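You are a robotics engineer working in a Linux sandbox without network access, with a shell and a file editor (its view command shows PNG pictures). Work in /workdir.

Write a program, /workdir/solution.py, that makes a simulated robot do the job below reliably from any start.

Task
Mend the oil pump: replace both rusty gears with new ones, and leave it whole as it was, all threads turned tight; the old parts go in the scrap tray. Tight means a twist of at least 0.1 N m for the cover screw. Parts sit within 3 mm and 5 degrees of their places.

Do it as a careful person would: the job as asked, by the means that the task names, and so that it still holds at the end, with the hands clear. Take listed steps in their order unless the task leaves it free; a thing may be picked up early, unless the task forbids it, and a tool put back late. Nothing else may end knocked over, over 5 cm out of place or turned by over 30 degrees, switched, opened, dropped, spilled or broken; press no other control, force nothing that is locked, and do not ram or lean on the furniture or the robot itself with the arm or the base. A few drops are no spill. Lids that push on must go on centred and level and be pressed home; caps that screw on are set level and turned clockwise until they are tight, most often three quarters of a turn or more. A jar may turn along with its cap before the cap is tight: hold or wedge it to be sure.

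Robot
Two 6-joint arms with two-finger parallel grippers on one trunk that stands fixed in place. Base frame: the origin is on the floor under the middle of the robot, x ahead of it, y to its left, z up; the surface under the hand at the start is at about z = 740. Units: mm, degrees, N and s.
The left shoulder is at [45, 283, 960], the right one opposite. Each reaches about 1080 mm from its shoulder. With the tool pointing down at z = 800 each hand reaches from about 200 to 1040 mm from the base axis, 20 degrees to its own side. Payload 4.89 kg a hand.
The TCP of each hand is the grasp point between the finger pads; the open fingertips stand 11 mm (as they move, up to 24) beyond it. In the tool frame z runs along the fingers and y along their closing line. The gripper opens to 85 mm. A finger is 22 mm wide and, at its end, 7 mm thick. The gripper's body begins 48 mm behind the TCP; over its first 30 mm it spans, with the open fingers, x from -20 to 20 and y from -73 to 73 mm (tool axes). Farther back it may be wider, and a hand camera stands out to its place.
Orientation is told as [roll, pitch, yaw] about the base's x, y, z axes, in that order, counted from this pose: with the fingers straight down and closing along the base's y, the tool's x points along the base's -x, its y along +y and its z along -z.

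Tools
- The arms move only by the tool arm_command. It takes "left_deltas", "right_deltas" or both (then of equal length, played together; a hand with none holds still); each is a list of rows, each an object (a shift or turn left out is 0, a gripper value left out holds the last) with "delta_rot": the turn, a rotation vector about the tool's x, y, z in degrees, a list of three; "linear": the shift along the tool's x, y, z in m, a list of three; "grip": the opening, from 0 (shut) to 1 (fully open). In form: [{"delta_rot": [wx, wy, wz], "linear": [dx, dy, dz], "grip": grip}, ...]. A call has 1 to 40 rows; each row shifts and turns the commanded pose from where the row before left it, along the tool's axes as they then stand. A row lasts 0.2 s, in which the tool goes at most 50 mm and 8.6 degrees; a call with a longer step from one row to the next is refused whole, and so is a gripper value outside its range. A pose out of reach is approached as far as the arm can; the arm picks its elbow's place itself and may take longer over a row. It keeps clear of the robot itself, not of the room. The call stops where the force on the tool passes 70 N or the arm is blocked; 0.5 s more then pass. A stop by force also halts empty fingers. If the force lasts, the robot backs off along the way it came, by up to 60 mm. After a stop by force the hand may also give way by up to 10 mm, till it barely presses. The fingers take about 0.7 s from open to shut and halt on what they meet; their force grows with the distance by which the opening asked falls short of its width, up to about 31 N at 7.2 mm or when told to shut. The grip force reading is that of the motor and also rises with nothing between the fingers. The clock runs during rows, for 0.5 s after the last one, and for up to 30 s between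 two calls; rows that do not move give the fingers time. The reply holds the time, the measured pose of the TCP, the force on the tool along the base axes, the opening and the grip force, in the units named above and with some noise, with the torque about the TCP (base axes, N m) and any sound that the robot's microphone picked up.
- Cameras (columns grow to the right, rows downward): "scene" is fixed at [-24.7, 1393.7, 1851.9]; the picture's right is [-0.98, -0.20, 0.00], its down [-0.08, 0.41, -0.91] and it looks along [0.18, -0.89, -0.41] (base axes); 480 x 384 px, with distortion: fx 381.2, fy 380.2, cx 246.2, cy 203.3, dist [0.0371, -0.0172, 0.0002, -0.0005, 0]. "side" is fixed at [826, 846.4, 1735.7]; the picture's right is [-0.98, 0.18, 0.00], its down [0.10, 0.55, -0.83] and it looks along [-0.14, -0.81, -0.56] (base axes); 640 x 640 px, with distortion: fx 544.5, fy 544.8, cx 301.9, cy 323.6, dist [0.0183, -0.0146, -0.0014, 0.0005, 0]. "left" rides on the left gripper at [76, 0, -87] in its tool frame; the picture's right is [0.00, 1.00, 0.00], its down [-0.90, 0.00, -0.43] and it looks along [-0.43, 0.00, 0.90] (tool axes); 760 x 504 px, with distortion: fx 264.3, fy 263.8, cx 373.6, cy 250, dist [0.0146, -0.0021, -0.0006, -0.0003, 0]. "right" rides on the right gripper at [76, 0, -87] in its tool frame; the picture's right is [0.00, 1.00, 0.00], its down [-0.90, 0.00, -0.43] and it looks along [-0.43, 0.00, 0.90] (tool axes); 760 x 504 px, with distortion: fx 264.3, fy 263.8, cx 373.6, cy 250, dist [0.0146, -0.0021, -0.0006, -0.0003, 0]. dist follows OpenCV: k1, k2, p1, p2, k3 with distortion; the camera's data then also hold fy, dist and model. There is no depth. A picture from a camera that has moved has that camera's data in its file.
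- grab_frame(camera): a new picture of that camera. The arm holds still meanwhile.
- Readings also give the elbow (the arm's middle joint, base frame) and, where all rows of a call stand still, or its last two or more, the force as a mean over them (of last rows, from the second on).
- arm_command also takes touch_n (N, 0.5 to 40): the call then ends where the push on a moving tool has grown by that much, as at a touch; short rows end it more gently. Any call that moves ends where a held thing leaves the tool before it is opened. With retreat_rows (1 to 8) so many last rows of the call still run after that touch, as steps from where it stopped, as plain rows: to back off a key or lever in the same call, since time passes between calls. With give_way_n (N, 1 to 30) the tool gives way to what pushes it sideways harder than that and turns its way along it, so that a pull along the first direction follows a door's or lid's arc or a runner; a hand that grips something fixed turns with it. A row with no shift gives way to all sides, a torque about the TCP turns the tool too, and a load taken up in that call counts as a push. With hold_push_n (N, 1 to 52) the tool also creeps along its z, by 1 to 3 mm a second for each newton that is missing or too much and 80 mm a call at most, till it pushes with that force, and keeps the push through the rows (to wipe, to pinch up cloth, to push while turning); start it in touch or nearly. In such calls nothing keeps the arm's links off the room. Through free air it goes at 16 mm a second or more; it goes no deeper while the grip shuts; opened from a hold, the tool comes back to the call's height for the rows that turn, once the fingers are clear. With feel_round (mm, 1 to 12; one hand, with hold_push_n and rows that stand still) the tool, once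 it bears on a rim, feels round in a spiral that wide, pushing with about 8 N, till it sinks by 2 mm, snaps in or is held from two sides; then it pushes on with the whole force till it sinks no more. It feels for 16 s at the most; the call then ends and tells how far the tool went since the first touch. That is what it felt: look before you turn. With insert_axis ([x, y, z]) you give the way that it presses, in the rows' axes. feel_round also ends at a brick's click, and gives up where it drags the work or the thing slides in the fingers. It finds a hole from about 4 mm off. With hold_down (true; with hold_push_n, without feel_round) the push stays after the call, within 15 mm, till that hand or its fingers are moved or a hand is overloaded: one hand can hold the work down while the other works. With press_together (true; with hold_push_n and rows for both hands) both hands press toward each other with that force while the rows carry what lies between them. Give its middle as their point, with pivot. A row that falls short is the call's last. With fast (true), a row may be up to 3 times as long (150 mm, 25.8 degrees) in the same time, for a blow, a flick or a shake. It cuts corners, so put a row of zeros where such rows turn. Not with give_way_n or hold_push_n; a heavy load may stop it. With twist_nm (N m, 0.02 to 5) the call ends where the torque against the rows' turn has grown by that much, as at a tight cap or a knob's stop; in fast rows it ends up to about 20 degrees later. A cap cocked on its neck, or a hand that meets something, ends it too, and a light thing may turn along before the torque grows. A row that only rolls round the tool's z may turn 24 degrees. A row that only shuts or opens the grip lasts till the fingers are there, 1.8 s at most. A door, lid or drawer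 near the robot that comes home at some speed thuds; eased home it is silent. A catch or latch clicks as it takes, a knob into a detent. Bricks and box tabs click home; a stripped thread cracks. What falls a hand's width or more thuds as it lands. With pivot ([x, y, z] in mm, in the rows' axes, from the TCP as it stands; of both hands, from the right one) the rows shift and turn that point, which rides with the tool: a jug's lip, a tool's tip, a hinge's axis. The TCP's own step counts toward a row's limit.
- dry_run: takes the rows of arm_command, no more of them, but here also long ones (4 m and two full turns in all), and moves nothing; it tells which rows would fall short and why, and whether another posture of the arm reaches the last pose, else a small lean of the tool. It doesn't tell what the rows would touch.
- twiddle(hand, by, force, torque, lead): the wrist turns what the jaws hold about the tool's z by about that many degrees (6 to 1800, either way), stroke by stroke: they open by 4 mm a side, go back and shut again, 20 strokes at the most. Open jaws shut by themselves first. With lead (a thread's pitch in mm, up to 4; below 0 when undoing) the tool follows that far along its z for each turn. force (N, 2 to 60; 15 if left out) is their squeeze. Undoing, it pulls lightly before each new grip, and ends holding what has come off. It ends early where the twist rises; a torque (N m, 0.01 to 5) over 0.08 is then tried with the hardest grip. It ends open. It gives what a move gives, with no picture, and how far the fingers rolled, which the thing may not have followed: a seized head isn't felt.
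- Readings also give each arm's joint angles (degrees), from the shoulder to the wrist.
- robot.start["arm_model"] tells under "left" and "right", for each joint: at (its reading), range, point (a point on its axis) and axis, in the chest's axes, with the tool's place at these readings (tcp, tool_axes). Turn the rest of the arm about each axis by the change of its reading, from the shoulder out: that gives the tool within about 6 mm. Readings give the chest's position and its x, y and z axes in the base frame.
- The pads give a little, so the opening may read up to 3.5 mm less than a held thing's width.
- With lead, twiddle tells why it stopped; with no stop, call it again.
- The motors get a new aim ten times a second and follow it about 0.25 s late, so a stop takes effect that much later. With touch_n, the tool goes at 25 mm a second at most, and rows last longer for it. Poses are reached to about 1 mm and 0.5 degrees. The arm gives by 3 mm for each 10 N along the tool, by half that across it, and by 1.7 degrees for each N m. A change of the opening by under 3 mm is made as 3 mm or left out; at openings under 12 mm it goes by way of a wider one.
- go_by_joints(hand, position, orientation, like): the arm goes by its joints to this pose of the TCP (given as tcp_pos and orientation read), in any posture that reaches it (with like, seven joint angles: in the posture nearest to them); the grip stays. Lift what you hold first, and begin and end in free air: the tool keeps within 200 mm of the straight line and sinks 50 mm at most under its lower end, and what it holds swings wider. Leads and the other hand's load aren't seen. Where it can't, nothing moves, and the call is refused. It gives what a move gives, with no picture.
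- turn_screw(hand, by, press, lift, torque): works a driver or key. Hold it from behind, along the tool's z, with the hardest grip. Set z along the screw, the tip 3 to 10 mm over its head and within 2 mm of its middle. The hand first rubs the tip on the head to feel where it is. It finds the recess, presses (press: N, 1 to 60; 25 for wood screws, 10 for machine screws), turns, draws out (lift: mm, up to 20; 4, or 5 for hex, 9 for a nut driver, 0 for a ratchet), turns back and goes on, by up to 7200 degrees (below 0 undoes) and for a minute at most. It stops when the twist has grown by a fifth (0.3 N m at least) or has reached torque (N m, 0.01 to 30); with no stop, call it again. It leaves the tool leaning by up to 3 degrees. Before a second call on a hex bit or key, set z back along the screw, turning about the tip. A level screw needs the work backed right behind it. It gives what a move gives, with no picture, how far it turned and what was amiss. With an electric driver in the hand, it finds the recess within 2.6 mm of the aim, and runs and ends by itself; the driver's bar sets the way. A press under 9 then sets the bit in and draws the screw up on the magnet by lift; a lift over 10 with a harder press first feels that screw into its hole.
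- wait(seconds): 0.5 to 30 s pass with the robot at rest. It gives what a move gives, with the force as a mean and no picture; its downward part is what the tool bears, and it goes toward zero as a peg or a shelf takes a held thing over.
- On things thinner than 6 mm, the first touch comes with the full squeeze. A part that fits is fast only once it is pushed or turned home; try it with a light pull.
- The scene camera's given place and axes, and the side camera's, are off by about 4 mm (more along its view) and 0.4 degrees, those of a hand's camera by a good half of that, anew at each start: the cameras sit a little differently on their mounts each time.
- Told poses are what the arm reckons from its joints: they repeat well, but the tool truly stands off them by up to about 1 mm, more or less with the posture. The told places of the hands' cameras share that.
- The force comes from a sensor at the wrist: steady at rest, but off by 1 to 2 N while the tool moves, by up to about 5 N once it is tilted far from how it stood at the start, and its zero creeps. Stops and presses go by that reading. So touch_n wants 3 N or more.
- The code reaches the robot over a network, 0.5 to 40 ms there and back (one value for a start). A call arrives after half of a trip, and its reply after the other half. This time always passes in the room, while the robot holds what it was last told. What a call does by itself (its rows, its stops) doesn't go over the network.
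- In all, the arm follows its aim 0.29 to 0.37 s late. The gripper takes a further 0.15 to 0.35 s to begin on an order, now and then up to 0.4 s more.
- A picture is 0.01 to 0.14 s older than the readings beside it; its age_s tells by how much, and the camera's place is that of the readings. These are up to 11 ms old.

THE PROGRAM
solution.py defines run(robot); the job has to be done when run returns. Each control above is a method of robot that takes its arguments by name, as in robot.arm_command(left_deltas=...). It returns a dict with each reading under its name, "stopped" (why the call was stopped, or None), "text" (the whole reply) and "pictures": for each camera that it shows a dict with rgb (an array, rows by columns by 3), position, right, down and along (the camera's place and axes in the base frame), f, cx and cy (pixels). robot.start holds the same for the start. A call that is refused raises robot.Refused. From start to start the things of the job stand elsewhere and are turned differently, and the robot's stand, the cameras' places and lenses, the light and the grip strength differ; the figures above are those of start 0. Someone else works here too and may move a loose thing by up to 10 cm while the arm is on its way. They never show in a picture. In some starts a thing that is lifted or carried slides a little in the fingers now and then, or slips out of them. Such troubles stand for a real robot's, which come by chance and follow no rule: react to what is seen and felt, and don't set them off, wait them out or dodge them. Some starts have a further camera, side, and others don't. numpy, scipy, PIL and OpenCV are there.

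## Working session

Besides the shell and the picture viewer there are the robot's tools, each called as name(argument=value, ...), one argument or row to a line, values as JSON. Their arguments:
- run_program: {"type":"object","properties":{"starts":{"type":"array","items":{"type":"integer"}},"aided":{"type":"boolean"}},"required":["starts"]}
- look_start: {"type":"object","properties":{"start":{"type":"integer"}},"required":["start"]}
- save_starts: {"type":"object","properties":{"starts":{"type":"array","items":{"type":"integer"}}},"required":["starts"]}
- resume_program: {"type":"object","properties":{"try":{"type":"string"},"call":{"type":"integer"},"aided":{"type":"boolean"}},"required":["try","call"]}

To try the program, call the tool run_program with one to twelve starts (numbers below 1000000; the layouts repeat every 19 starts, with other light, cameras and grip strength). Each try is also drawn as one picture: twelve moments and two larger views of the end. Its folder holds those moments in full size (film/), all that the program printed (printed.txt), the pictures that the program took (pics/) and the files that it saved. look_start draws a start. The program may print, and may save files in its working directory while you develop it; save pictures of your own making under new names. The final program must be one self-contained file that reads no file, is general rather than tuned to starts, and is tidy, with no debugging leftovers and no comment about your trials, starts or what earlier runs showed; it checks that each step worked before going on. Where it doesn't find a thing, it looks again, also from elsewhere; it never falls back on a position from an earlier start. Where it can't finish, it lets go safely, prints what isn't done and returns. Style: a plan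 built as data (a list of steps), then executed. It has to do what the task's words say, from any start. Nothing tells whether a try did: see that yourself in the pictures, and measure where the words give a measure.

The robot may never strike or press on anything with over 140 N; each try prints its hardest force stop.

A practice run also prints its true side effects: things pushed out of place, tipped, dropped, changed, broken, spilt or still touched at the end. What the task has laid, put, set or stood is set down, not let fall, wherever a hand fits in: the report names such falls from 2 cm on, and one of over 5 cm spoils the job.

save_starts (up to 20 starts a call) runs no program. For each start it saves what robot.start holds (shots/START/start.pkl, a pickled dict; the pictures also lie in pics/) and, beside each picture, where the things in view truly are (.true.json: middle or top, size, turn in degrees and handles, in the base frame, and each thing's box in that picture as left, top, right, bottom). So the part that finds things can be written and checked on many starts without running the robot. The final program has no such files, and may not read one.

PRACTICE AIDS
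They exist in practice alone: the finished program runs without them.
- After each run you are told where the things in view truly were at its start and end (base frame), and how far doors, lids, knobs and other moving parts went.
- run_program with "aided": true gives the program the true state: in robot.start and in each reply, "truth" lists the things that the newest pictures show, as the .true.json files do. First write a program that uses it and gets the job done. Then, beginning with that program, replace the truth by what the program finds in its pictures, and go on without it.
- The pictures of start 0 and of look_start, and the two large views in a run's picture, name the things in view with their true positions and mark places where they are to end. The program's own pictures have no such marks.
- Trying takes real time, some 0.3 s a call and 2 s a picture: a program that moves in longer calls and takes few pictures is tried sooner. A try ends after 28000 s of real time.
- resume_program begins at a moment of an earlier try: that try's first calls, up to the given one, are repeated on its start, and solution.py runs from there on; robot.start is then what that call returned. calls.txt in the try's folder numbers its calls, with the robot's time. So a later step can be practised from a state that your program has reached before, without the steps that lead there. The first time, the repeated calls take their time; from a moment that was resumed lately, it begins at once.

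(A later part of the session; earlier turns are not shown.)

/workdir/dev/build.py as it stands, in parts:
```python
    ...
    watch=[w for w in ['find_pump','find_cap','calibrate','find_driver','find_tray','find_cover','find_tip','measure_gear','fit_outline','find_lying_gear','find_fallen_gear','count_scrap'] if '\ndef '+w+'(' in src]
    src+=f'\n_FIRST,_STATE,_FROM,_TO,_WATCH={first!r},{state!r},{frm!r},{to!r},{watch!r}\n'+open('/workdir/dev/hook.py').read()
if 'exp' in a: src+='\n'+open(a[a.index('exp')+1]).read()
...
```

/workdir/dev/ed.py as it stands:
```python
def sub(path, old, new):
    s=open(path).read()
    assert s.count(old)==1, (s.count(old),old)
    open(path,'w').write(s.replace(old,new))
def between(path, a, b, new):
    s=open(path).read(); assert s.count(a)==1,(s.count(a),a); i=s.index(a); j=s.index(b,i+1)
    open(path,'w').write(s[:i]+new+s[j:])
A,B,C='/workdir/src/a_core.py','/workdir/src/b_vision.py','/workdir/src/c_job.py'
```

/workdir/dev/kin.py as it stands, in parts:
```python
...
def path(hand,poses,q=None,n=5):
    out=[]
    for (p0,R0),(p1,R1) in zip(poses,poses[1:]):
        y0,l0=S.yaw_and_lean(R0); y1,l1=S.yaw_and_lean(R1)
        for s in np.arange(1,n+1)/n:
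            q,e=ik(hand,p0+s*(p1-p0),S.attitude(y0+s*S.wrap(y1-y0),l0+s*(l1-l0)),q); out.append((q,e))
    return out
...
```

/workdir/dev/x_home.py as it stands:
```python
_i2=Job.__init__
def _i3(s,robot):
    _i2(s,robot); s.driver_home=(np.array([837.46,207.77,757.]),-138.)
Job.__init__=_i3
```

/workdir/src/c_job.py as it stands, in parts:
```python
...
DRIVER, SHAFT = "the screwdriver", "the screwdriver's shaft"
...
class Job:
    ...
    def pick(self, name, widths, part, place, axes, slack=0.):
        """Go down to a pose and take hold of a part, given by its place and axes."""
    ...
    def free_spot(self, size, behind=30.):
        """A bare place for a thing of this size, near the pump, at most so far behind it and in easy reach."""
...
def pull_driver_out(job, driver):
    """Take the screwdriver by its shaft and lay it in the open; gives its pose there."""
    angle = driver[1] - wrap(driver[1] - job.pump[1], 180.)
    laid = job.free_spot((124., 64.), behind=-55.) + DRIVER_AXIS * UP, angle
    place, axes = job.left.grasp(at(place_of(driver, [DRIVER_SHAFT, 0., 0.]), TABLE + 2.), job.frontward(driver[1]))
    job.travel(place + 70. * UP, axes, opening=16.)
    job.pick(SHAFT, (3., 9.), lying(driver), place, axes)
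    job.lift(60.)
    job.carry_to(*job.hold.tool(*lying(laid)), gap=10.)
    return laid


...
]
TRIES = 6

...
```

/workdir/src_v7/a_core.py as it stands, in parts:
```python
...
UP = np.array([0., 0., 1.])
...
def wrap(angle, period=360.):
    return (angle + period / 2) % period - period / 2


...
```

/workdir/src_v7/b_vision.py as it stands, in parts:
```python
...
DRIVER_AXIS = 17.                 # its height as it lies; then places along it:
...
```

```bash
cd /workdir; python3 dev/log.py 056_start723 10 40 | cut -c1-230;  python3 dev/log.py 056_start723 95 135 | cut -c1-230
```

```text
11 76 hover>travel [856.2 226.  851. ] [ 0  0 42] F [-0.2 -0.5 -0.3] w 47.5 85.2 
12    pic >pick_up_driver>seek>seek>look
      # find_driver 0.08445838 (([854.26, 129.97, 757. ]), (88.0))
13 80 aim>travel [833.9  79.3 912.2] [  0   0 -45] F [ 0.  -0.9 -0.3] w 47.5 85.2 
14    pic ek>seek>sightings>look_at>look
      # find_driver 0.62048 (([880.66, 42.37, 757. ]), (-40.0))
15 84 hover>travel [861.   59.  850.7] [  0   0 140] F [-0.6 -1.2  0.9] w 47.5 85.2 
16    pic >pick_up_driver>seek>seek>look
      # find_driver 0.86732227 (([876.06, 46.37, 757. ]), (-41.0))
17 85 pick_up_driver>take [856.2  63.7 821.2] [  0   0 139] F [-0.7 -0.6  0.2] w 47.5 85.2 
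18 87 take>pick>approach [856.3  63.5 791.1] [  0   0 139] F [-1.4 -0.9  2.4] w 47.5 85.2 drv[27.7  0.4 34.1]y-41t2 stopped in row 8 (left hand): the force on the tool changed by as much as was asked; the c
      # TROUBLE take up the screwdriver something is in the hand's way
19 90 raise_left_hand [856.4  63.2 912.8] [  0   0 139] F [-0.4 -0.6 -0.5] w 47.5 85.2 
20 94 hover>travel [856.6 225.4 851. ] [ 0  0 42] F [ 0.1 -0.7  0.7] w 47.5 85.2 
21    pic >pick_up_driver>seek>seek>look
      # find_driver 0.08390364 (([854.86, 130.57, 757. ]), (88.0))
22 97 aim>travel [833.9  78.9 912.9] [  0   0 -45] F [-0.2 -0.7 -0.2] w 47.5 85.2 
23    pic ek>seek>sightings>look_at>look
      # find_driver 0.62157065 (([880.66, 42.37, 757. ]), (-40.0))
24 101 hover>travel [860.7  59.2 851. ] [  0   0 140] F [ 0.4 -0.5  0.4] w 47.5 85.2 
25    pic >pick_up_driver>seek>seek>look
      # find_driver 0.8683753 (([876.06, 45.77, 757. ]), (-41.0))
26 102 pick_up_driver>take [857.1  63.2 820.5] [  0   0 139] F [ 0.3 -0.8  0.5] w 47.5 85.2 
27 104 take>pick>approach [856.9  62.  791.1] [  0   0 139] F [-1.  -1.1  1.5] w 47.3 85.2 drv[25.7 -1.  34.1]y-41t2 stopped in row 8 (left hand): the force on the tool changed by as much as was asked; the c
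28 106 hover>travel [855.8  63.5 850. ] [  0   0 139] F [ 0.2 -0.5 -0.4] w 47.5 85.2 
29    pic >pick_up_driver>seek>seek>look
      # find_driver 0.8727737 (([876.86, 45.77, 757. ]), (-41.0))
30 110 aim>travel [833.7  79.1 912.6] [  0   0 -44] F [-1.  -0.6 -0.2] w 47.5 85.2 
31    pic ver_out>free_spot>look_at>look
32 112 aim>travel [666.  -90.8 913.1] [  0   0 -45] F [ 0.3 -0.3 -0.9] w 47.5 85.2 
33    pic ver_out>free_spot>look_at>look
34 116 aim>travel [966.3 239.8 914.7] [  4  -6 -45] F [-0.2 -1.2 -0.3] w 47.5 85.2 
35    pic ver_out>free_spot>look_at>look
36 118 pull_driver_out>travel [894.4  31.3 836.2] [  0  -5 -41] F [ 0.5 -0.7  0.2] w 16.3 85.2 
37 121 pull_driver_out>pick>approach [893.8  30.3 794.7] [  0  -5 -41] F [ 0.5 -0.6  2.4] w 16.3 85.2 drv[26.2  0.6 35.5]y-41t1 stopped in row 11 (left hand): the force on the tool changed by as much as was asked; the 
      # TROUBLE take up the screwdriver something is in the hand's way
38 124 raise_left_hand [894.8  30.5 892.2] [  0  -5 -41] F [-0.8 -0.8 -0.6] w 16.3 85.2 
39 127 hover>travel [857.4 225.5 850.8] [ 0  0 42] F [ 0.5 -1.  -0.1] w 47.5 85.2 
40    pic >pick_up_driver>seek>seek>look
      # find_driver 0.08381457 (([855.26, 130.57, 757. ]), (88.0))
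95 224 raise_left_hand [894.3  31.2 881.2] [  0  -5 -41] F [-0.1 -1.   0.1] w 15.6 85.2 
96 227 hover>travel [856.9 225.8 850.5] [ 0  0 42] F [-0.2 -0.8  0. ] w 47.5 85.2 
97    pic >pick_up_driver>seek>seek>look
      # find_driver 0.10764106 (([875.06, 125.77, 757. ]), (56.0))
98 231 aim>travel [833.9  78.9 912.4] [  0   0 -45] F [ 0.1 -0.4 -0.5] w 47.5 85.2 
99    pic ek>seek>sightings>look_at>look
      # find_driver 0.61397904 (([880.86, 43.17, 757. ]), (-41.0))
100 235 hover>travel [861.6  60.5 851.2] [  0   0 139] F [-0.6 -0.5  0.3] w 47.5 85.2 
101    pic >pick_up_driver>seek>seek>look
      # find_driver 0.86756605 (([876.86, 47.17, 757. ]), (-42.0))
102 236 pick_up_driver>take [857.6  64.3 819.8] [  0   0 138] F [-0.8 -0.1  0.7] w 47.5 85.2 
103 238 take>pick>approach [858.   64.5 790.9] [  0   0 138] F [-1.3 -1.4  2. ] w 47.5 85.2 drv[26.4  1.3 34.9]y-40t0 stopped in row 8 (left hand): the force on the tool changed by as much as was asked; the c
104 240 hover>travel [857.3  64.5 849.7] [  0   0 138] F [-0.5 -0.6  0. ] w 47.5 85.2 
105    pic >pick_up_driver>seek>seek>look
      # find_driver 0.86846894 (([877.46, 46.57, 757. ]), (-42.0))
106 244 aim>travel [834.5  78.9 913.4] [  0   0 -44] F [ 0.4 -0.4 -0.3] w 47.5 85.2 
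107    pic ver_out>free_spot>look_at>look
108 246 pull_driver_out>travel [893.   32.1 836.8] [  0  -7 -42] F [ 0.3 -1.1  0.6] w 15.6 85.2 
109 250 pull_driver_out>pick>approach [893.8  32.  766.4] [  0  -8 -42] F [-0.3 -0.7  1.1] w 15.6 85.2 drv[23.  -0.7  7.4]y-40t0 
110 251 p_driver>pull_driver_out>pick>take [893.8  32.  766.5] [  0  -8 -42] F [-0.1 -0.6  0.8] w 6.0 85.2 drv[23.   0.7  7.5]y-41t0 
111 253 pull_driver_out>lift [894.   32.1 826.9] [  0  -8 -42] F [ 0.2 -1.6 -1. ] w 6.0 85.2 drv[22.3 -0.3  7. ]y-41t0 
112 256 carry_to>travel [759.9 141.9 826.4] [ 0 -8 45] F [ 0.4 -1.1 -1.5] w 6.0 85.2 drv[23.7  0.2  7.3]y46t0 
113 259 carry_to>set_down>approach [760.  140.9 791.5] [ 0 -8 46] F [ 0.  -0.7 -0.7] w 6.0 85.2 drv[23.8  0.3  7.3]y46t0 
114 263 carry_to>set_down>lower [760.3 140.2 766.6] [ 0 -8 46] F [ 0.6 -0.7  0.3] w 6.0 85.2 drv[22.8  0.2  7.7]y46t1 stopped in row 21 (left hand): the force on the tool changed by as much as was asked; the 
115 265 _driver_out>carry_to>set_down>open [760.3 140.2 766.6] [ 0 -8 46] F [ 0.6 -0.5  0. ] w 16.1 85.2 drv[22.8  0.2  7.7]y46t0 
116 266 carry_to>set_down [759.7 141.5 851.6] [ 0 -8 46] F [ 0.3 -0.8 -0.3] w 16.1 85.2 
117 270 hover>travel [726.7 106.  849.9] [   0    0 -134] F [ 0.4 -0.9  1. ] w 46.8 85.2 
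118    pic >pick_up_driver>seek>seek>look
      # find_driver 0.8763817 (([744.82, 124.07, 757. ]), (45.0))
119 271 pick_up_driver>take [726.9 106.2 820.7] [   0    0 -135] F [-0.1 -0.2  0. ] w 46.8 85.2 
120 274 take>pick>approach [726.  106.1 765.6] [   0    0 -135] F [ 0.2 -0.8  0.4] w 46.8 85.2 drv[26.8  0.2  9.7]y46t0 
121 276 pick_up_driver>take>pick>take [725.9 106.1 765.7] [   0    0 -135] F [-0.5 -0.7  0.2] w 35.5 85.2 drv[26.8  0.3  8.8]y45t1 
122 277 pick_up_driver>lift [726.6 105.6 810.8] [   0    0 -135] F [-0.3 -1.2 -1. ] w 35.5 85.2 drv[26.7 -0.7  8.8]y45t1 
123 282 give_driver_to_right_hand>travel [636.8  14.4 987.3] [-62 -52   5] F [-0.5 -1.3  0.3] w 35.5 85.2 drv[26.8 -0.6  8.9]y-174t74 
124 285 d_driver>give_driver_to_right_hand [636.9  14.4 987.3] [-62 -52   5] F [ 0.4 -0.3  0.3] w 35.5 40.1 drv[26.8 -0.7  8.9]y-174t74 
125 287 ver>give_driver_to_right_hand>take [636.6  14.6 987.3] [-62 -52   6] F [-0.8 -0.2  0.2] w 35.5 5.5 drv[26.7 -0.6  9.1]y-175t74 
126 288 ver>give_driver_to_right_hand>open [636.5  14.5 987.4] [-62 -52   6] F [-0.6 -0.8  0.8] w 55.2 5.5 drv[26.7 -0.5  9.1]y-175t74 
127 289 e_driver_from_right_hand>grip>open [636.5  14.5 987.4] [-62 -52   6] F [-0.8 -1.   0.4] w 55.2 5.5 drv[26.7 -0.5  9.1]y-175t74 
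128 292 take_driver_from_right_hand>grip [639.1   6.  981.4] [-33  11 -59] F [-0.8  0.1  1.2] w 55.2 5.5 drv[ 3.2 -0.6 23.6]y-175t74 
129 294 e_driver_from_right_hand>grip>take [639.3   5.9 981.4] [-33  11 -59] F [-1.   0.2  1.7] w 35.3 5.5 drv[ 4.2 -0.1 23.6]y-175t74 
130 295 e_driver_from_right_hand>grip>open [639.3   5.9 981.4] [-33  11 -59] F [-1.1  0.2  1.2] w 55.2 5.5 drv[ 4.2 -0.1 23.6]y-175t74 
131 296 take_driver_from_right_hand>grip [639.4   6.7 980.2] [-35  -6 -83] F [-0.7  0.2  0.8] w 55.2 5.5 drv[ 2.8 -2.9 22.7]y-175t74 
132 297 grip>settle [639.6   6.7 981.3] [-35  -6 -83] F [-1.1  0.2  1. ] w 55.2 5.5 drv[ 2.9 -2.5 23.8]y-175t74 
133 299 e_driver_from_right_hand>grip>take [639.7   6.7 981.5] [-35  -6 -83] F [-0.6  0.1  1.2] w 35.3 5.5 drv[ 3.  -2.4 24. ]y-175t73 
134 300 e_driver_from_right_hand>grip>open [639.5   6.4 981.7] [-34  -6 -83] F [-0.9 -0.3 -0.1] w 55.2 5.5 drv[ 3.3 -2.3 24. ]y-175t73 
135 302 take_driver_from_right_hand>grip [639.7   6.3 980.5] [-35   3 -71] F [-0.8  0.   1. ] w 55.2 5.5 drv[ 4.  -1.9 23.1]y-175t73 
```

```bash
cd /workdir; cat > /tmp/e.py <<'E'
import sys; sys.path.insert(0,'/workdir/dev')
from ed import *
sub(C,'''    angle = driver[1] - wrap(driver[1] - job.pump[1], 180.)
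    laid = job.free_spot((124., 64.), behind=-55.) + DRIVER_AXIS * UP, angle
''','''    laid = job.free_spot((124., 64.), behind=-55.) + DRIVER_AXIS * UP, job.pump[1]
''')
sub(C,'''axes, opening=16.)
    job.pick(SHAFT''','''axes, opening=10.)
    job.pick(SHAFT''')
E
python3 /tmp/e.py; python3 dev/build.py from 054_start723 "take up the screwdriver" to "take up the screwdriver" exp dev/x_home.py
```

```text
resume 054_start723 call 10
UNDEFINED x in top
UNDEFINED i in top
unused reach in calibrate
unused heads in misses
```

resume_program(
  try="053_start723",
  call=42,
  aided=true,
)

```text
start 723: the program ran to its end; ended at 194 s after 63 calls; force stops 0; side effects: pump driver is still touched; picture: runs/057_start723/film.png
truly, at the start (base frame, mm): new gear middle [708.0, 43.0, 768.0], turned -159.0 degrees; new gear middle [978.0, 203.0, 768.0], turned 134.0 degrees; pump cover middle [761.0, -3.0, 810.0], turned -135.0 degrees; cover screw middle [773.0, 42.0, 800.0], turned -135.0 degrees; cover screw middle [805.0, 9.0, 800.0], turned -135.0 degrees; cover screw middle [733.0, -31.0, 800.0], turned -135.0 degrees; scrap tray top [631.0, -123.0, 744.0], turned -139.0 degrees; scrap tray middle [631.0, -123.0, 755.0], turned -139.0 degrees; stubby screwdriver middle [837.0, 207.0, 756.0], turned -137.0 degrees; screw block middle [870.0, 156.0, 747.0], turned -135.0 degrees; leaflet middle [868.0, -171.0, 873.0], turned -136.0 degrees
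truly, at the end (base frame, mm): new gear middle [708.0, 43.0, 768.0], turned -159.0 degrees; new gear middle [978.0, 203.0, 768.0], turned 134.0 degrees; pump cover middle [761.0, -3.0, 810.0], turned -135.0 degrees; cover screw middle [773.0, 42.0, 800.0], turned -135.0 degrees; cover screw middle [805.0, 9.0, 800.0], turned -135.0 degrees; cover screw middle [733.0, -31.0, 800.0], turned -135.0 degrees; scrap tray top [631.0, -123.0, 744.0], turned -139.0 degrees; stubby screwdriver middle [624.0, 6.0, 963.0], turned -175.0 degrees; scrap tray middle [631.0, -123.0, 755.0], turned -139.0 degrees; leaflet middle [868.0, -171.0, 873.0], turned -136.0 degrees; screw block middle [870.0, 156.0, 747.0], turned -135.0 degrees; gear block middle [926.0, 108.0, 755.0], turned -139.0 degrees
take up the screwdriver: something is in the hand's way
   at call 18 t 88
The pump is mended.
calls 73 real 134 s
```

```bash
cd /workdir; sed -i 's/^TRIES = 6/TRIES = 8/' src/c_job.py; python3 dev/build.py final; awk 'length>120' solution.py | wc -l; diff final_v3.py solution.py; cp solution.py final_v4.py; cp -r src src_v8
```

```text
UNDEFINED x in top
UNDEFINED i in top
unused reach in calibrate
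unused heads in misses
0
702c702,703
< DRIVER, COVER, OLD_GEAR, NEW_GEAR = "the screwdriver", "the cover", "a rusty gear", "a new gear"
---
> DRIVER, SHAFT = "the screwdriver", "the screwdriver's shaft"
> COVER, OLD_GEAR, NEW_GEAR = "the cover", "a rusty gear", "a new gear"
751a753,756
>     def frontward(self, yaw):
>         """Of this yaw and its opposite, the one that has the camera toward the bench's front."""
>         return yaw + 180. * np.round((self.pump[1] + 90. - yaw) / 180.)
> 
931a937,947
> def pull_driver_out(job, driver):
>     """Take the screwdriver by its shaft and lay it in the open; gives its pose there."""
>     laid = job.free_spot((124., 64.), behind=-55.) + DRIVER_AXIS * UP, job.pump[1]
>     place, axes = job.left.grasp(at(place_of(driver, [DRIVER_SHAFT, 0., 0.]), TABLE + 2.), job.frontward(driver[1]))
>     job.travel(place + 70. * UP, axes, opening=10.)
>     job.pick(SHAFT, (3., 9.), lying(driver), place, axes)
>     job.lift(60.)
>     job.carry_to(*job.hold.tool(*lying(laid)), gap=10.)
>     return laid
> 
> 
940,944c956,972
<     driver = job.seek(DRIVER, find_driver, .52, TABLE + DRIVER_AXIS, hover, job.driver_home)
<     place, axes = grasp(driver)
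<     job.left.move((place + 55. * UP, axes))
<     job.pick(DRIVER, (30., 39.), lying(driver), place, axes, slack=18.)
<     job.driver_home, job.driver_way = job.driver_home or driver, "across"
---
>     def seek(last_seen):
>         return job.seek(DRIVER, find_driver, .52, TABLE + DRIVER_AXIS, hover, last_seen)
> 
>     def take(pose):
>         place, axes = grasp(pose)
>         job.left.move((place + 55. * UP, axes))
>         job.pick(DRIVER, (30., 39.), lying(pose), place, axes, slack=18.)
>         job.driver_home, job.driver_way = job.driver_home or pose, "across"
> 
>     put_part_back(job)
>     driver = seek(job.driver_home)
>     try:
>         take(driver)
>     except Trouble:     # there may be no room beside the handle
>         if not job.again:
>             raise
>         take(seek(pull_driver_out(job, seek(driver))))
1244c1272
<     if not (job.left.load or job.right.load):
---
>     if not job.right.load and job.left.load not in (DRIVER, COVER):
1286c1314
<         axes = job.left.lean_to_reach(foot, tips, job.pump[1] + 90. + wrap(gear[1] + yaw - job.pump[1] - 90., 180.))
---
>         axes = job.left.lean_to_reach(foot, tips, job.frontward(gear[1] + yaw))
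1464c1492
< TRIES = 6
---
> TRIES = 8
```

run_program(
  starts=[724,725,726,727,728,729,730,731,732,733,734,735],
)

```text
start 724: the program ran to its end; ended at 1059 s after 390 calls; force stops 0; side effects: none; picture: runs/058_start724/film.png
truly, at the start (base frame, mm): new gear middle [1023.0, 128.0, 768.0], turned 175.0 degrees; new gear middle [653.0, -22.0, 768.0], turned -53.0 degrees; pump cover middle [761.0, -73.0, 810.0], turned -135.0 degrees; cover screw middle [773.0, -29.0, 800.0], turned -135.0 degrees; cover screw middle [805.0, -61.0, 800.0], turned -135.0 degrees; cover screw middle [733.0, -102.0, 800.0], turned -135.0 degrees; scrap tray top [629.0, -159.0, 744.0], turned -152.0 degrees; stubby screwdriver middle [746.0, 65.0, 756.0], turned -114.0 degrees; screw block middle [875.0, 124.0, 747.0], turned -145.0 degrees; scrap tray middle [629.0, -159.0, 755.0], turned -152.0 degrees; gear block middle [935.0, 50.0, 755.0], turned -134.0 degrees; leaflet middle [890.0, -225.0, 873.0], turned -134.0 degrees; precombustion cup middle [975.0, 298.0, 749.0], turned -75.0 degrees
truly, at the end (base frame, mm): new gear middle [753.0, -82.0, 784.0], turned -152.0 degrees; new gear middle [775.0, -60.0, 784.0], turned -27.0 degrees; pump cover middle [761.0, -74.0, 810.0], turned -135.0 degrees; cover screw middle [773.0, -29.0, 800.0], turned -17.0 degrees; cover screw middle [805.0, -61.0, 800.0], turned 72.0 degrees; cover screw middle [733.0, -102.0, 800.0], turned 83.0 degrees; rusty gear middle [621.0, -122.0, 761.0], turned 128.0 degrees; rusty gear middle [646.0, -188.0, 761.0], turned -65.0 degrees; scrap tray top [629.0, -159.0, 744.0], turned -152.0 degrees; stubby screwdriver middle [748.0, 63.0, 756.0], turned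 -116.0 degrees; screw block middle [875.0, 124.0, 747.0], turned -145.0 degrees; gear block middle [935.0, 50.0, 755.0], turned -134.0 degrees; scrap tray middle [629.0, -159.0, 755.0], turned -152.0 degrees; leaflet middle [890.0, -225.0, 873.0], turned -134.0 degrees; precombustion cup middle [975.0, 298.0, 749.0], turned -75.0 degrees; precombustion cup middle [1030.0, 337.0, 749.0], turned -155.0 degrees
The pump is mended.

start 725: the program ran to its end; ended at 991 s after 377 calls; force stops 0; side effects: none; picture: runs/058_start725/film.png
truly, at the start (base frame, mm): new gear middle [699.0, 86.0, 768.0], turned 46.0 degrees; new gear middle [890.0, 210.0, 768.0], turned 177.0 degrees; pump cover middle [725.0, -38.0, 810.0], turned -135.0 degrees; cover screw middle [738.0, 6.0, 800.0], turned -135.0 degrees; cover screw middle [770.0, -26.0, 800.0], turned -135.0 degrees; cover screw middle [697.0, -66.0, 800.0], turned -135.0 degrees; scrap tray top [538.0, -112.0, 744.0], turned -155.0 degrees; stubby screwdriver middle [730.0, 178.0, 756.0], turned -136.0 degrees; scrap tray middle [538.0, -112.0, 755.0], turned -155.0 degrees; leaflet middle [848.0, -195.0, 873.0], turned -135.0 degrees; screw block middle [844.0, 155.0, 747.0], turned -132.0 degrees; gear block middle [883.0, 80.0, 755.0], turned -134.0 degrees
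truly, at the end (base frame, mm): new gear middle [739.0, -25.0, 784.0], turned 81.0 degrees; new gear middle [718.0, -46.0, 784.0], turned -153.0 degrees; pump cover middle [726.0, -38.0, 810.0], turned -135.0 degrees; cover screw middle [738.0, 6.0, 800.0], turned 74.0 degrees; cover screw middle [770.0, -26.0, 800.0], turned 91.0 degrees; cover screw middle [697.0, -66.0, 800.0], turned 91.0 degrees; rusty gear middle [531.0, -89.0, 761.0], turned -74.0 degrees; rusty gear middle [554.0, -138.0, 761.0], turned -66.0 degrees; scrap tray top [538.0, -112.0, 744.0], turned -155.0 degrees; stubby screwdriver middle [732.0, 176.0, 756.0], turned -137.0 degrees; screw block middle [844.0, 155.0, 747.0], turned -132.0 degrees; gear block middle [883.0, 80.0, 755.0], turned -134.0 degrees; leaflet middle [848.0, -195.0, 873.0], turned -135.0 degrees; scrap tray middle [538.0, -112.0, 755.0], turned -155.0 degrees; precombustion cup middle [940.0, 333.0, 749.0], turned -75.0 degrees; precombustion cup middle [995.0, 372.0, 749.0], turned -155.0 degrees
The pump is mended.

start 726: the program ran to its end; ended at 597 s after 259 calls; force stops 0; side effects: none; picture: runs/058_start726/film.png
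truly, at the start (base frame, mm): new gear middle [801.0, 155.0, 768.0], turned -60.0 degrees; new gear middle [720.0, 136.0, 768.0], turned -55.0 degrees; pump cover middle [796.0, 33.0, 810.0], turned -135.0 degrees; cover screw middle [808.0, 77.0, 800.0], turned -135.0 degrees; cover screw middle [768.0, 4.0, 800.0], turned -135.0 degrees; scrap tray top [607.0, -36.0, 744.0], turned -144.0 degrees; scrap tray middle [607.0, -36.0, 755.0], turned -144.0 degrees; leaflet middle [956.0, -101.0, 873.0], turned -132.0 degrees
truly, at the end (base frame, mm): new gear middle [801.0, 155.0, 768.0], turned -60.0 degrees; new gear middle [720.0, 136.0, 768.0], turned -55.0 degrees; pump cover middle [796.0, 33.0, 810.0], turned -135.0 degrees; cover screw middle [808.0, 77.0, 806.0], turned 126.0 degrees; cover screw middle [841.0, 44.0, 806.0], turned 128.0 degrees; cover screw middle [768.0, 4.0, 800.0], turned -135.0 degrees; scrap tray top [607.0, -36.0, 744.0], turned -144.0 degrees; screw block middle [899.0, 223.0, 747.0], turned -139.0 degrees; stubby screwdriver middle [790.0, -293.0, 756.0], turned -131.0 degrees; gear block middle [979.0, 147.0, 755.0], turned -141.0 degrees; precombustion cup middle [1011.0, 404.0, 749.0], turned -75.0 degrees; precombustion cup middle [1065.0, 443.0, 749.0], turned -155.0 degrees; scrap tray middle [607.0, -36.0, 755.0], turned -144.0 degrees; leaflet middle [956.0, -101.0, 873.0], turned -132.0 degrees; precombustion cup middle [1101.0, 496.0, 749.0], turned -100.0 degrees; small exhaust valve middle [1200.0, 547.0, 795.0], turned -135.0 degrees
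undo screw 3: the screwdriver does not sit straight in the hand
undo screw 3: the screwdriver slipped out of the right hand
undo screw 3: the screwdriver was not found
undo screw 3: the screwdriver was not found
undo screw 3: the screwdriver was not found
undo screw 3: the screwdriver was not found
undo screw 3: the screwdriver was not found
undo screw 3: the screwdriver was not found
Not done: undo screw 3, take the cover off, find the scrap tray, scrap rusty gear 1, scrap rusty gear 2, fit new gear 1, fit new gear 2, put the cover on, start screw 1, start screw 2, start screw 3, tighten screw 1, tighten screw 2, tighten screw 3, put the screwdriver back, draw the hands back

start 727: the program ran to its end; ended at 987 s after 374 calls; force stops 0; side effects: none; picture: runs/058_start727/film.png
truly, at the start (base frame, mm): new gear middle [619.0, 39.0, 768.0], turned 138.0 degrees; new gear middle [710.0, 71.0, 768.0], turned 21.0 degrees; pump cover middle [725.0, -38.0, 810.0], turned -135.0 degrees; cover screw middle [738.0, 7.0, 800.0], turned -135.0 degrees; cover screw middle [770.0, -26.0, 800.0], turned -135.0 degrees; cover screw middle [697.0, -66.0, 800.0], turned -135.0 degrees; scrap tray top [524.0, -117.0, 744.0], turned -136.0 degrees; leaflet middle [845.0, -193.0, 873.0], turned -137.0 degrees; scrap tray middle [524.0, -117.0, 755.0], turned -136.0 degrees; stubby screwdriver middle [790.0, 175.0, 756.0], turned -129.0 degrees
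truly, at the end (base frame, mm): new gear middle [717.0, -46.0, 784.0], turned 171.0 degrees; new gear middle [739.0, -24.0, 784.0], turned 45.0 degrees; pump cover middle [726.0, -38.0, 810.0], turned -135.0 degrees; cover screw middle [738.0, 7.0, 800.0], turned 91.0 degrees; cover screw middle [770.0, -26.0, 800.0], turned 87.0 degrees; cover screw middle [697.0, -66.0, 800.0], turned 68.0 degrees; rusty gear middle [505.0, -94.0, 762.0], turned -136.0 degrees; rusty gear middle [553.0, -134.0, 761.0], turned -50.0 degrees; scrap tray top [524.0, -117.0, 744.0], turned -136.0 degrees; stubby screwdriver middle [792.0, 172.0, 756.0], turned -130.0 degrees; screw block middle [844.0, 131.0, 747.0], turned -138.0 degrees; gear block middle [890.0, 77.0, 755.0], turned -137.0 degrees; precombustion cup middle [940.0, 333.0, 749.0], turned -75.0 degrees; leaflet middle [845.0, -193.0, 873.0], turned -137.0 degrees; scrap tray middle [524.0, -117.0, 755.0], turned -136.0 degrees; precombustion cup middle [995.0, 373.0, 749.0], turned -155.0 degrees
The pump is mended.

start 728: the program ran to its end; ended at 1038 s after 401 calls; force stops 0; side effects: none; picture: runs/058_start728/film.png
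truly, at the start (base frame, mm): new gear middle [1036.0, 99.0, 768.0], turned -174.0 degrees; new gear middle [712.0, 86.0, 768.0], turned -16.0 degrees; pump cover middle [725.0, -38.0, 810.0], turned -135.0 degrees; cover screw middle [738.0, 7.0, 800.0], turned -135.0 degrees; cover screw middle [770.0, -26.0, 800.0], turned -135.0 degrees; cover screw middle [697.0, -66.0, 800.0], turned -135.0 degrees; scrap tray top [552.0, -132.0, 744.0], turned -127.0 degrees; scrap tray middle [552.0, -132.0, 755.0], turned -127.0 degrees; stubby screwdriver middle [802.0, 181.0, 756.0], turned -133.0 degrees; leaflet middle [908.0, -142.0, 873.0], turned -136.0 degrees; screw block middle [832.0, 125.0, 747.0], turned -138.0 degrees; gear block middle [869.0, 44.0, 755.0], turned -148.0 degrees
truly, at the end (base frame, mm): new gear middle [718.0, -46.0, 784.0], turned -154.0 degrees; new gear middle [739.0, -25.0, 784.0], turned 10.0 degrees; pump cover middle [725.0, -38.0, 810.0], turned -135.0 degrees; cover screw middle [738.0, 7.0, 800.0], turned 86.0 degrees; cover screw middle [770.0, -26.0, 800.0], turned 73.0 degrees; cover screw middle [697.0, -66.0, 800.0], turned 81.0 degrees; rusty gear middle [538.0, -113.0, 761.0], turned -42.0 degrees; rusty gear middle [583.0, -147.0, 761.0], turned -41.0 degrees; scrap tray top [552.0, -132.0, 744.0], turned -127.0 degrees; stubby screwdriver middle [805.0, 179.0, 756.0], turned -135.0 degrees; screw block middle [832.0, 125.0, 747.0], turned -138.0 degrees; gear block middle [869.0, 44.0, 755.0], turned -148.0 degrees; precombustion cup middle [940.0, 333.0, 749.0], turned -75.0 degrees; scrap tray middle [552.0, -132.0, 755.0], turned -127.0 degrees; precombustion cup middle [995.0, 373.0, 749.0], turned -155.0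 degrees; leaflet middle [908.0, -142.0, 873.0], turned -136.0 degrees
The pump is mended.

start 729: the program ran to its end; ended at 1252 s after 496 calls; force stops 0; side effects: none; picture: runs/058_start729/film.png
truly, at the start (base frame, mm): new gear middle [668.0, 114.0, 768.0], turned -10.0 degrees; new gear middle [596.0, -25.0, 768.0], turned -27.0 degrees; pump cover middle [725.0, -38.0, 810.0], turned -135.0 degrees; cover screw middle [738.0, 6.0, 800.0], turned -135.0 degrees; cover screw middle [770.0, -26.0, 800.0], turned -135.0 degrees; cover screw middle [697.0, -66.0, 800.0], turned -135.0 degrees; scrap tray top [561.0, -148.0, 744.0], turned -123.0 degrees; scrap tray middle [561.0, -148.0, 755.0], turned -123.0 degrees; stubby screwdriver middle [761.0, 168.0, 756.0], turned -118.0 degrees; leaflet middle [850.0, -213.0, 873.0], turned -133.0 degrees
truly, at the end (base frame, mm): new gear middle [739.0, -25.0, 784.0], turned 9.0 degrees; new gear middle [717.0, -46.0, 784.0], turned -119.0 degrees; pump cover middle [725.0, -39.0, 810.0], turned -134.0 degrees; cover screw middle [738.0, 6.0, 800.0], turned -2.0 degrees; cover screw middle [770.0, -26.0, 800.0], turned 73.0 degrees; cover screw middle [697.0, -66.0, 800.0], turned 119.0 degrees; rusty gear middle [545.0, -130.0, 761.0], turned -35.0 degrees; rusty gear middle [596.0, -155.0, 761.0], turned -32.0 degrees; scrap tray top [561.0, -148.0, 744.0], turned -123.0 degrees; stubby screwdriver middle [765.0, 166.0, 756.0], turned -119.0 degrees; screw block middle [830.0, 117.0, 747.0], turned -135.0 degrees; gear block middle [903.0, 73.0, 755.0], turned -143.0 degrees; scrap tray middle [561.0, -148.0, 755.0], turned -123.0 degrees; leaflet middle [850.0, -213.0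, 873.0], turned -133.0 degrees; precombustion cup middle [940.0, 333.0, 749.0], turned -75.0 degrees; precombustion cup middle [995.0, 372.0, 749.0], turned -155.0 degrees
fit new gear 1: the left hand did not get hold of a new gear
put the cover on: the cover did not go on
The pump is mended.

start 730: the program ran to its end; ended at 1147 s after 445 calls; force stops 0; side effects: none; picture: runs/058_start730/film.png
truly, at the start (base frame, mm): new gear middle [729.0, 151.0, 768.0], turned 74.0 degrees; new gear middle [676.0, 122.0, 768.0], turned -141.0 degrees; pump cover middle [796.0, 33.0, 810.0], turned -135.0 degrees; cover screw middle [808.0, 77.0, 800.0], turned -135.0 degrees; cover screw middle [841.0, 45.0, 800.0], turned -135.0 degrees; cover screw middle [768.0, 4.0, 800.0], turned -135.0 degrees; scrap tray top [617.0, -78.0, 744.0], turned -149.0 degrees; stubby screwdriver middle [819.0, 247.0, 756.0], turned -113.0 degrees; scrap tray middle [617.0, -78.0, 755.0], turned -149.0 degrees; screw block middle [887.0, 187.0, 747.0], turned -135.0 degrees; leaflet middle [975.0, -93.0, 873.0], turned -137.0 degrees; precombustion cup middle [1011.0, 404.0, 749.0], turned -75.0 degrees; rod heater timer middle [870.0, -694.0, 1050.0], turned to 0.0 degrees (shut 0.0, open 90.0); gear block middle [978.0, 152.0, 755.0], turned -136.0 degrees
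truly, at the end (base frame, mm): pump cover middle [797.0, 33.0, 810.0], turned -134.0 degrees; cover screw middle [808.0, 77.0, 800.0], turned -9.0 degrees; cover screw middle [841.0, 45.0, 800.0], turned -100.0 degrees; cover screw middle [768.0, 4.0, 800.0], turned -1.0 degrees; rusty gear middle [610.0, -55.0, 761.0], turned -63.0 degrees; rusty gear middle [644.0, -102.0, 761.0], turned -62.0 degrees; scrap tray top [617.0, -78.0, 744.0], turned -149.0 degrees; stubby screwdriver middle [821.0, 247.0, 756.0], turned -114.0 degrees; screw block middle [887.0, 187.0, 747.0], turned -135.0 degrees; gear block middle [978.0, 152.0, 755.0], turned -136.0 degrees; scrap tray middle [617.0, -78.0, 755.0], turned -149.0 degrees; precombustion cup middle [1011.0, 404.0, 749.0], turned -75.0 degrees; leaflet middle [975.0, -93.0, 873.0], turned -137.0 degrees; precombustion cup middle [1065.0, 443.0, 749.0], turned -155.0 degrees; precombustion cup middle [1101.0, 495.0, 749.0], turned -100.0 degrees
truly, parts that move: rod heater timer turns from 0 (shut) to 90 (open) degrees: 0 at the start, 0 to 0 on the way, 0 at the end
fit new gear 1: the left hand did not get hold of a new gear
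The pump is mended.

start 731: the program ran to its end; ended at 1074 s after 400 calls; force stops 0; side effects: none; picture: runs/058_start731/film.png
truly, at the start (base frame, mm): new gear middle [736.0, 95.0, 768.0], turned 102.0 degrees; new gear middle [678.0, 27.0, 768.0], turned 3.0 degrees; pump cover middle [796.0, -38.0, 810.0], turned -135.0 degrees; cover screw middle [808.0, 6.0, 800.0], turned -135.0 degrees; cover screw middle [768.0, -66.0, 800.0], turned -135.0 degrees; scrap tray top [611.0, -134.0, 744.0], turned -124.0 degrees; scrap tray middle [611.0, -134.0, 755.0], turned -124.0 degrees; leaflet middle [906.0, -200.0, 873.0], turned -135.0 degrees
truly, at the end (base frame, mm): new gear middle [810.0, -25.0, 784.0], turned 116.0 degrees; new gear middle [788.0, -46.0, 784.0], turned 31.0 degrees; pump cover middle [797.0, -38.0, 810.0], turned -134.0 degrees; cover screw middle [808.0, 6.0, 800.0], turned 76.0 degrees; cover screw middle [841.0, -26.0, 800.0], turned 75.0 degrees; cover screw middle [768.0, -66.0, 800.0], turned 85.0 degrees; rusty gear middle [589.0, -110.0, 762.0], turned -123.0 degrees; rusty gear middle [640.0, -147.0, 761.0], turned -37.0 degrees; scrap tray top [611.0, -134.0, 744.0], turned -124.0 degrees; stubby screwdriver middle [893.0, 186.0, 756.0], turned -136.0 degrees; screw block middle [887.0, 100.0, 747.0], turned -139.0 degrees; gear block middle [965.0, 67.0, 755.0], turned -130.0 degrees; precombustion cup middle [1011.0, 333.0, 749.0], turned -75.0 degrees; leaflet middle [906.0, -200.0, 873.0], turned -135.0 degrees; scrap tray middle [611.0, -134.0, 755.0], turned -124.0 degrees; precombustion cup middle [1065.0, 372.0, 749.0], turned -155.0 degrees
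start screw 3: the screwdriver has shifted in the hand
The pump is mended.

start 732: the program ran to its end; ended at 1021 s after 392 calls; force stops 0; side effects: none; picture: runs/058_start732/film.png
truly, at the start (base frame, mm): new gear middle [974.0, 139.0, 768.0], turned 20.0 degrees; new gear middle [699.0, 85.0, 768.0], turned 6.0 degrees; pump cover middle [725.0, -38.0, 810.0], turned -135.0 degrees; cover screw middle [738.0, 6.0, 800.0], turned -135.0 degrees; cover screw middle [770.0, -26.0, 800.0], turned -135.0 degrees; cover screw middle [697.0, -66.0, 800.0], turned -135.0 degrees; scrap tray top [548.0, -155.0, 744.0], turned -112.0 degrees; stubby screwdriver middle [791.0, 211.0, 756.0], turned -121.0 degrees; scrap tray middle [548.0, -155.0, 755.0], turned -112.0 degrees; screw block middle [823.0, 107.0, 747.0], turned -131.0 degrees
truly, at the end (base frame, mm): new gear middle [718.0, -46.0, 784.0], turned 26.0 degrees; new gear middle [739.0, -25.0, 784.0], turned 46.0 degrees; pump cover middle [726.0, -38.0, 810.0], turned -135.0 degrees; cover screw middle [738.0, 6.0, 800.0], turned 105.0 degrees; cover screw middle [770.0, -26.0, 800.0], turned 95.0 degrees; cover screw middle [697.0, -66.0, 800.0], turned 90.0 degrees; rusty gear middle [528.0, -141.0, 761.0], turned -28.0 degrees; rusty gear middle [583.0, -158.0, 761.0], turned -25.0 degrees; scrap tray top [548.0, -155.0, 744.0], turned -112.0 degrees; stubby screwdriver middle [793.0, 208.0, 756.0], turned -122.0 degrees; screw block middle [823.0, 107.0, 747.0], turned -131.0 degrees; precombustion cup middle [940.0, 333.0, 749.0], turned -75.0 degrees; gear block middle [891.0, 64.0, 755.0], turned -135.0 degrees; scrap tray middle [548.0, -155.0, 755.0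], turned -112.0 degrees; leaflet middle [860.0, -192.0, 873.0], turned -132.0 degrees; precombustion cup middle [995.0, 372.0, 749.0], turned -155.0 degrees
The pump is mended.

start 733: the program ran to its end; ended at 1018 s after 397 calls; force stops 0; side effects: none; picture: runs/058_start733/film.png
truly, at the start (base frame, mm): new gear middle [719.0, 66.0, 768.0], turned -166.0 degrees; new gear middle [1043.0, 87.0, 768.0], turned -140.0 degrees; pump cover middle [761.0, -74.0, 810.0], turned -135.0 degrees; cover screw middle [773.0, -29.0, 800.0], turned -135.0 degrees; cover screw middle [805.0, -62.0, 800.0], turned -135.0 degrees; cover screw middle [733.0, -102.0, 800.0], turned -135.0 degrees; scrap tray top [574.0, -191.0, 744.0], turned -161.0 degrees; stubby screwdriver middle [863.0, 177.0, 756.0], turned -115.0 degrees; rod heater timer middle [835.0, -800.0, 1050.0], turned to 0.0 degrees (shut 0.0, open 90.0); leaflet middle [911.0, -205.0, 873.0], turned -132.0 degrees; screw block middle [864.0, 68.0, 747.0], turned -139.0 degrees; scrap tray middle [574.0, -191.0, 755.0], turned -161.0 degrees
truly, at the end (base frame, mm): new gear middle [774.0, -60.0, 784.0], turned -136.0 degrees; new gear middle [753.0, -81.0, 784.0], turned -112.0 degrees; pump cover middle [761.0, -73.0, 810.0], turned -135.0 degrees; cover screw middle [773.0, -29.0, 800.0], turned 88.0 degrees; cover screw middle [805.0, -62.0, 800.0], turned 72.0 degrees; cover screw middle [733.0, -102.0, 800.0], turned 88.0 degrees; rusty gear middle [569.0, -164.0, 761.0], turned -75.0 degrees; rusty gear middle [594.0, -217.0, 761.0], turned -72.0 degrees; scrap tray top [574.0, -191.0, 744.0], turned -161.0 degrees; stubby screwdriver middle [865.0, 175.0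, 756.0], turned -116.0 degrees; screw block middle [864.0, 68.0, 747.0], turned -139.0 degrees; precombustion cup middle [975.0, 298.0, 749.0], turned -75.0 degrees; gear block middle [911.0, 20.0, 755.0], turned -135.0 degrees; scrap tray middle [574.0, -191.0, 755.0], turned -161.0 degrees; precombustion cup middle [1030.0, 337.0, 749.0], turned -155.0 degrees; leaflet middle [911.0, -205.0, 873.0], turned -132.0 degrees
truly, parts that move: rod heater timer turns from 0 (shut) to 90 (open) degrees: 0 at the start, 0 to 0 on the way, 0 at the end
fit new gear 1: a new gear slipped out of the left hand
The pump is mended.

start 734: the program ran to its end; ended at 985 s after 365 calls; force stops 0; side effects: none; picture: runs/058_start734/film.png
truly, at the start (base frame, mm): new gear middle [729.0, 101.0, 768.0], turned 25.0 degrees; new gear middle [623.0, 17.0, 768.0], turned 117.0 degrees; pump cover middle [725.0, -38.0, 810.0], turned -135.0 degrees; cover screw middle [738.0, 7.0, 800.0], turned -135.0 degrees; cover screw middle [770.0, -26.0, 800.0], turned -135.0 degrees; cover screw middle [697.0, -66.0, 800.0], turned -135.0 degrees; scrap tray top [561.0, -93.0, 744.0], turned -164.0 degrees; leaflet middle [826.0, -224.0, 873.0], turned -133.0 degrees; scrap tray middle [561.0, -93.0, 755.0], turned -164.0 degrees; stubby screwdriver middle [792.0, 208.0, 756.0], turned -96.0 degrees; screw block middle [821.0, 104.0, 747.0], turned -140.0 degrees
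truly, at the end (base frame, mm): new gear middle [739.0, -25.0, 784.0], turned 44.0 degrees; new gear middle [717.0, -46.0, 784.0], turned 172.0 degrees; pump cover middle [725.0, -38.0, 810.0], turned -135.0 degrees; cover screw middle [738.0, 7.0, 800.0], turned 74.0 degrees; cover screw middle [770.0, -26.0, 800.0], turned 89.0 degrees; cover screw middle [697.0, -66.0, 800.0], turned 68.0 degrees; rusty gear middle [561.0, -80.0, 761.0], turned -89.0 degrees; rusty gear middle [577.0, -123.0, 761.0], turned -74.0 degrees; scrap tray top [561.0, -93.0, 744.0], turned -164.0 degrees; stubby screwdriver middle [794.0, 208.0, 756.0], turned -98.0 degrees; screw block middle [821.0, 104.0, 747.0], turned -140.0 degrees; leaflet middle [826.0, -224.0, 873.0], turned -133.0 degrees; precombustion cup middle [940.0, 333.0, 749.0], turned -75.0 degrees; gear block middle [920.0, 91.0, 755.0], turned -139.0 degrees; precombustion cup middle [995.0, 373.0, 749.0], turned -155.0 degrees; scrap tray middle [561.0, -93.0, 755.0], turned -164.0 degrees
The pump is mended.

start 735: the program ran to its end; ended at 1025 s after 374 calls; force stops 0; side effects: none; picture: runs/058_start735/film.png
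truly, at the start (base frame, mm): new gear middle [1012.0, 200.0, 768.0], turned 13.0 degrees; new gear middle [741.0, 24.0, 768.0], turned 135.0 degrees; pump cover middle [796.0, -38.0, 810.0], turned -135.0 degrees; cover screw middle [808.0, 6.0, 800.0], turned -135.0 degrees; cover screw middle [768.0, -66.0, 800.0], turned -135.0 degrees; scrap tray top [642.0, -77.0, 744.0], turned -150.0 degrees; scrap tray middle [642.0, -77.0, 755.0], turned -150.0 degrees; leaflet middle [880.0, -254.0, 873.0], turned -137.0 degrees; stubby screwdriver middle [843.0, 197.0, 756.0], turned -106.0 degrees
truly, at the end (base frame, mm): new gear middle [788.0, -46.0, 784.0], turned 26.0 degrees; new gear middle [810.0, -24.0, 784.0], turned 153.0 degrees; pump cover middle [796.0, -38.0, 810.0], turned -135.0 degrees; cover screw middle [808.0, 6.0, 800.0], turned -14.0 degrees; cover screw middle [841.0, -26.0, 800.0], turned -15.0 degrees; cover screw middle [768.0, -66.0, 800.0], turned -90.0 degrees; rusty gear middle [630.0, -52.0, 761.0], turned -61.0 degrees; rusty gear middle [666.0, -102.0, 761.0], turned -57.0 degrees; scrap tray top [642.0, -77.0, 744.0], turned -150.0 degrees; stubby screwdriver middle [845.0, 197.0, 756.0], turned -107.0 degrees; leaflet middle [880.0, -254.0, 873.0], turned -137.0 degrees; screw block middle [903.0, 96.0, 747.0], turned -138.0 degrees; precombustion cup middle [1011.0, 333.0, 749.0], turned -75.0 degrees; gear block middle [1024.0, 30.0, 755.0], turned -122.0 degrees; scrap tray middle [642.0, -77.0, 755.0], turned -150.0 degrees; precombustion cup middle [1065.0, 372.0, 749.0], turned -155.0 degrees
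The pump is mended.
```

```bash
cd /workdir; cmp solution.py final_v4.py && echo same; wc -l src/*.py solution.py; cat runs/058_start726/printed.txt; ls runs/058_start726 runs/058_start726/pics | head -120
```

```text
same
   267 src/a_core.py
   425 src/b_vision.py
   860 src/c_job.py
  1555 solution.py
  3107 total
undo screw 3: the screwdriver does not sit straight in the hand
undo screw 3: the screwdriver slipped out of the right hand
undo screw 3: the screwdriver was not found
undo screw 3: the screwdriver was not found
undo screw 3: the screwdriver was not found
undo screw 3: the screwdriver was not found
undo screw 3: the screwdriver was not found
undo screw 3: the screwdriver was not found
Not done: undo screw 3, take the cover off, find the scrap tray, scrap rusty gear 1, scrap rusty gear 2, fit new gear 1, fit new gear 2, put the cover on, start screw 1, start screw 2, start screw 3, tighten screw 1, tighten screw 2, tighten screw 3, put the screwdriver back, draw the hands back
runs/058_start726:
calls.txt
film
film.png
pics
printed.txt
solution.py

runs/058_start726/pics:
000_left.json
000_left.png
000_right.json
000_right.png
000_scene.json
000_scene.png
000_side.json
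000_side.png
002_left.json
002_left.png
005_left.json
005_left.png
007_left.json
007_left.png
009_left.json
009_left.png
012_left.json
012_left.png
014_left.json
014_left.png
017_left.json
017_left.png
053_left.json
053_left.png
092_left.json
092_left.png
126_left.json
126_left.png
142_left.json
142_left.png
144_left.json
144_left.png
146_left.json
146_left.png
148_left.json
148_left.png
150_left.json
150_left.png
153_left.json
153_left.png
155_left.json
155_left.png
157_left.json
157_left.png
159_left.json
159_left.png
161_left.json
161_left.png
164_left.json
164_left.png
166_left.json
166_left.png
169_left.json
169_left.png
171_left.json
171_left.png
173_left.json
173_left.png
175_left.json
175_left.png
178_left.json
178_left.png
180_left.json
180_left.png
182_left.json
182_left.png
184_left.json
184_left.png
186_left.json
186_left.png
188_left.json
188_left.png
191_left.json
191_left.png
193_left.json
193_left.png
196_left.json
196_left.png
198_left.json
198_left.png
200_left.json
200_left.png
202_left.json
202_left.png
205_left.json
205_left.png
207_left.json
207_left.png
209_left.json
209_left.png
211_left.json
211_left.png
213_left.json
213_left.png
215_left.json
215_left.png
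218_left.json
218_left.png
220_left.json
220_left.png
223_left.json
223_left.png
225_left.json
225_left.png
227_left.json
227_left.png
229_left.json
229_left.png
231_left.json
231_left.png
234_left.json
```

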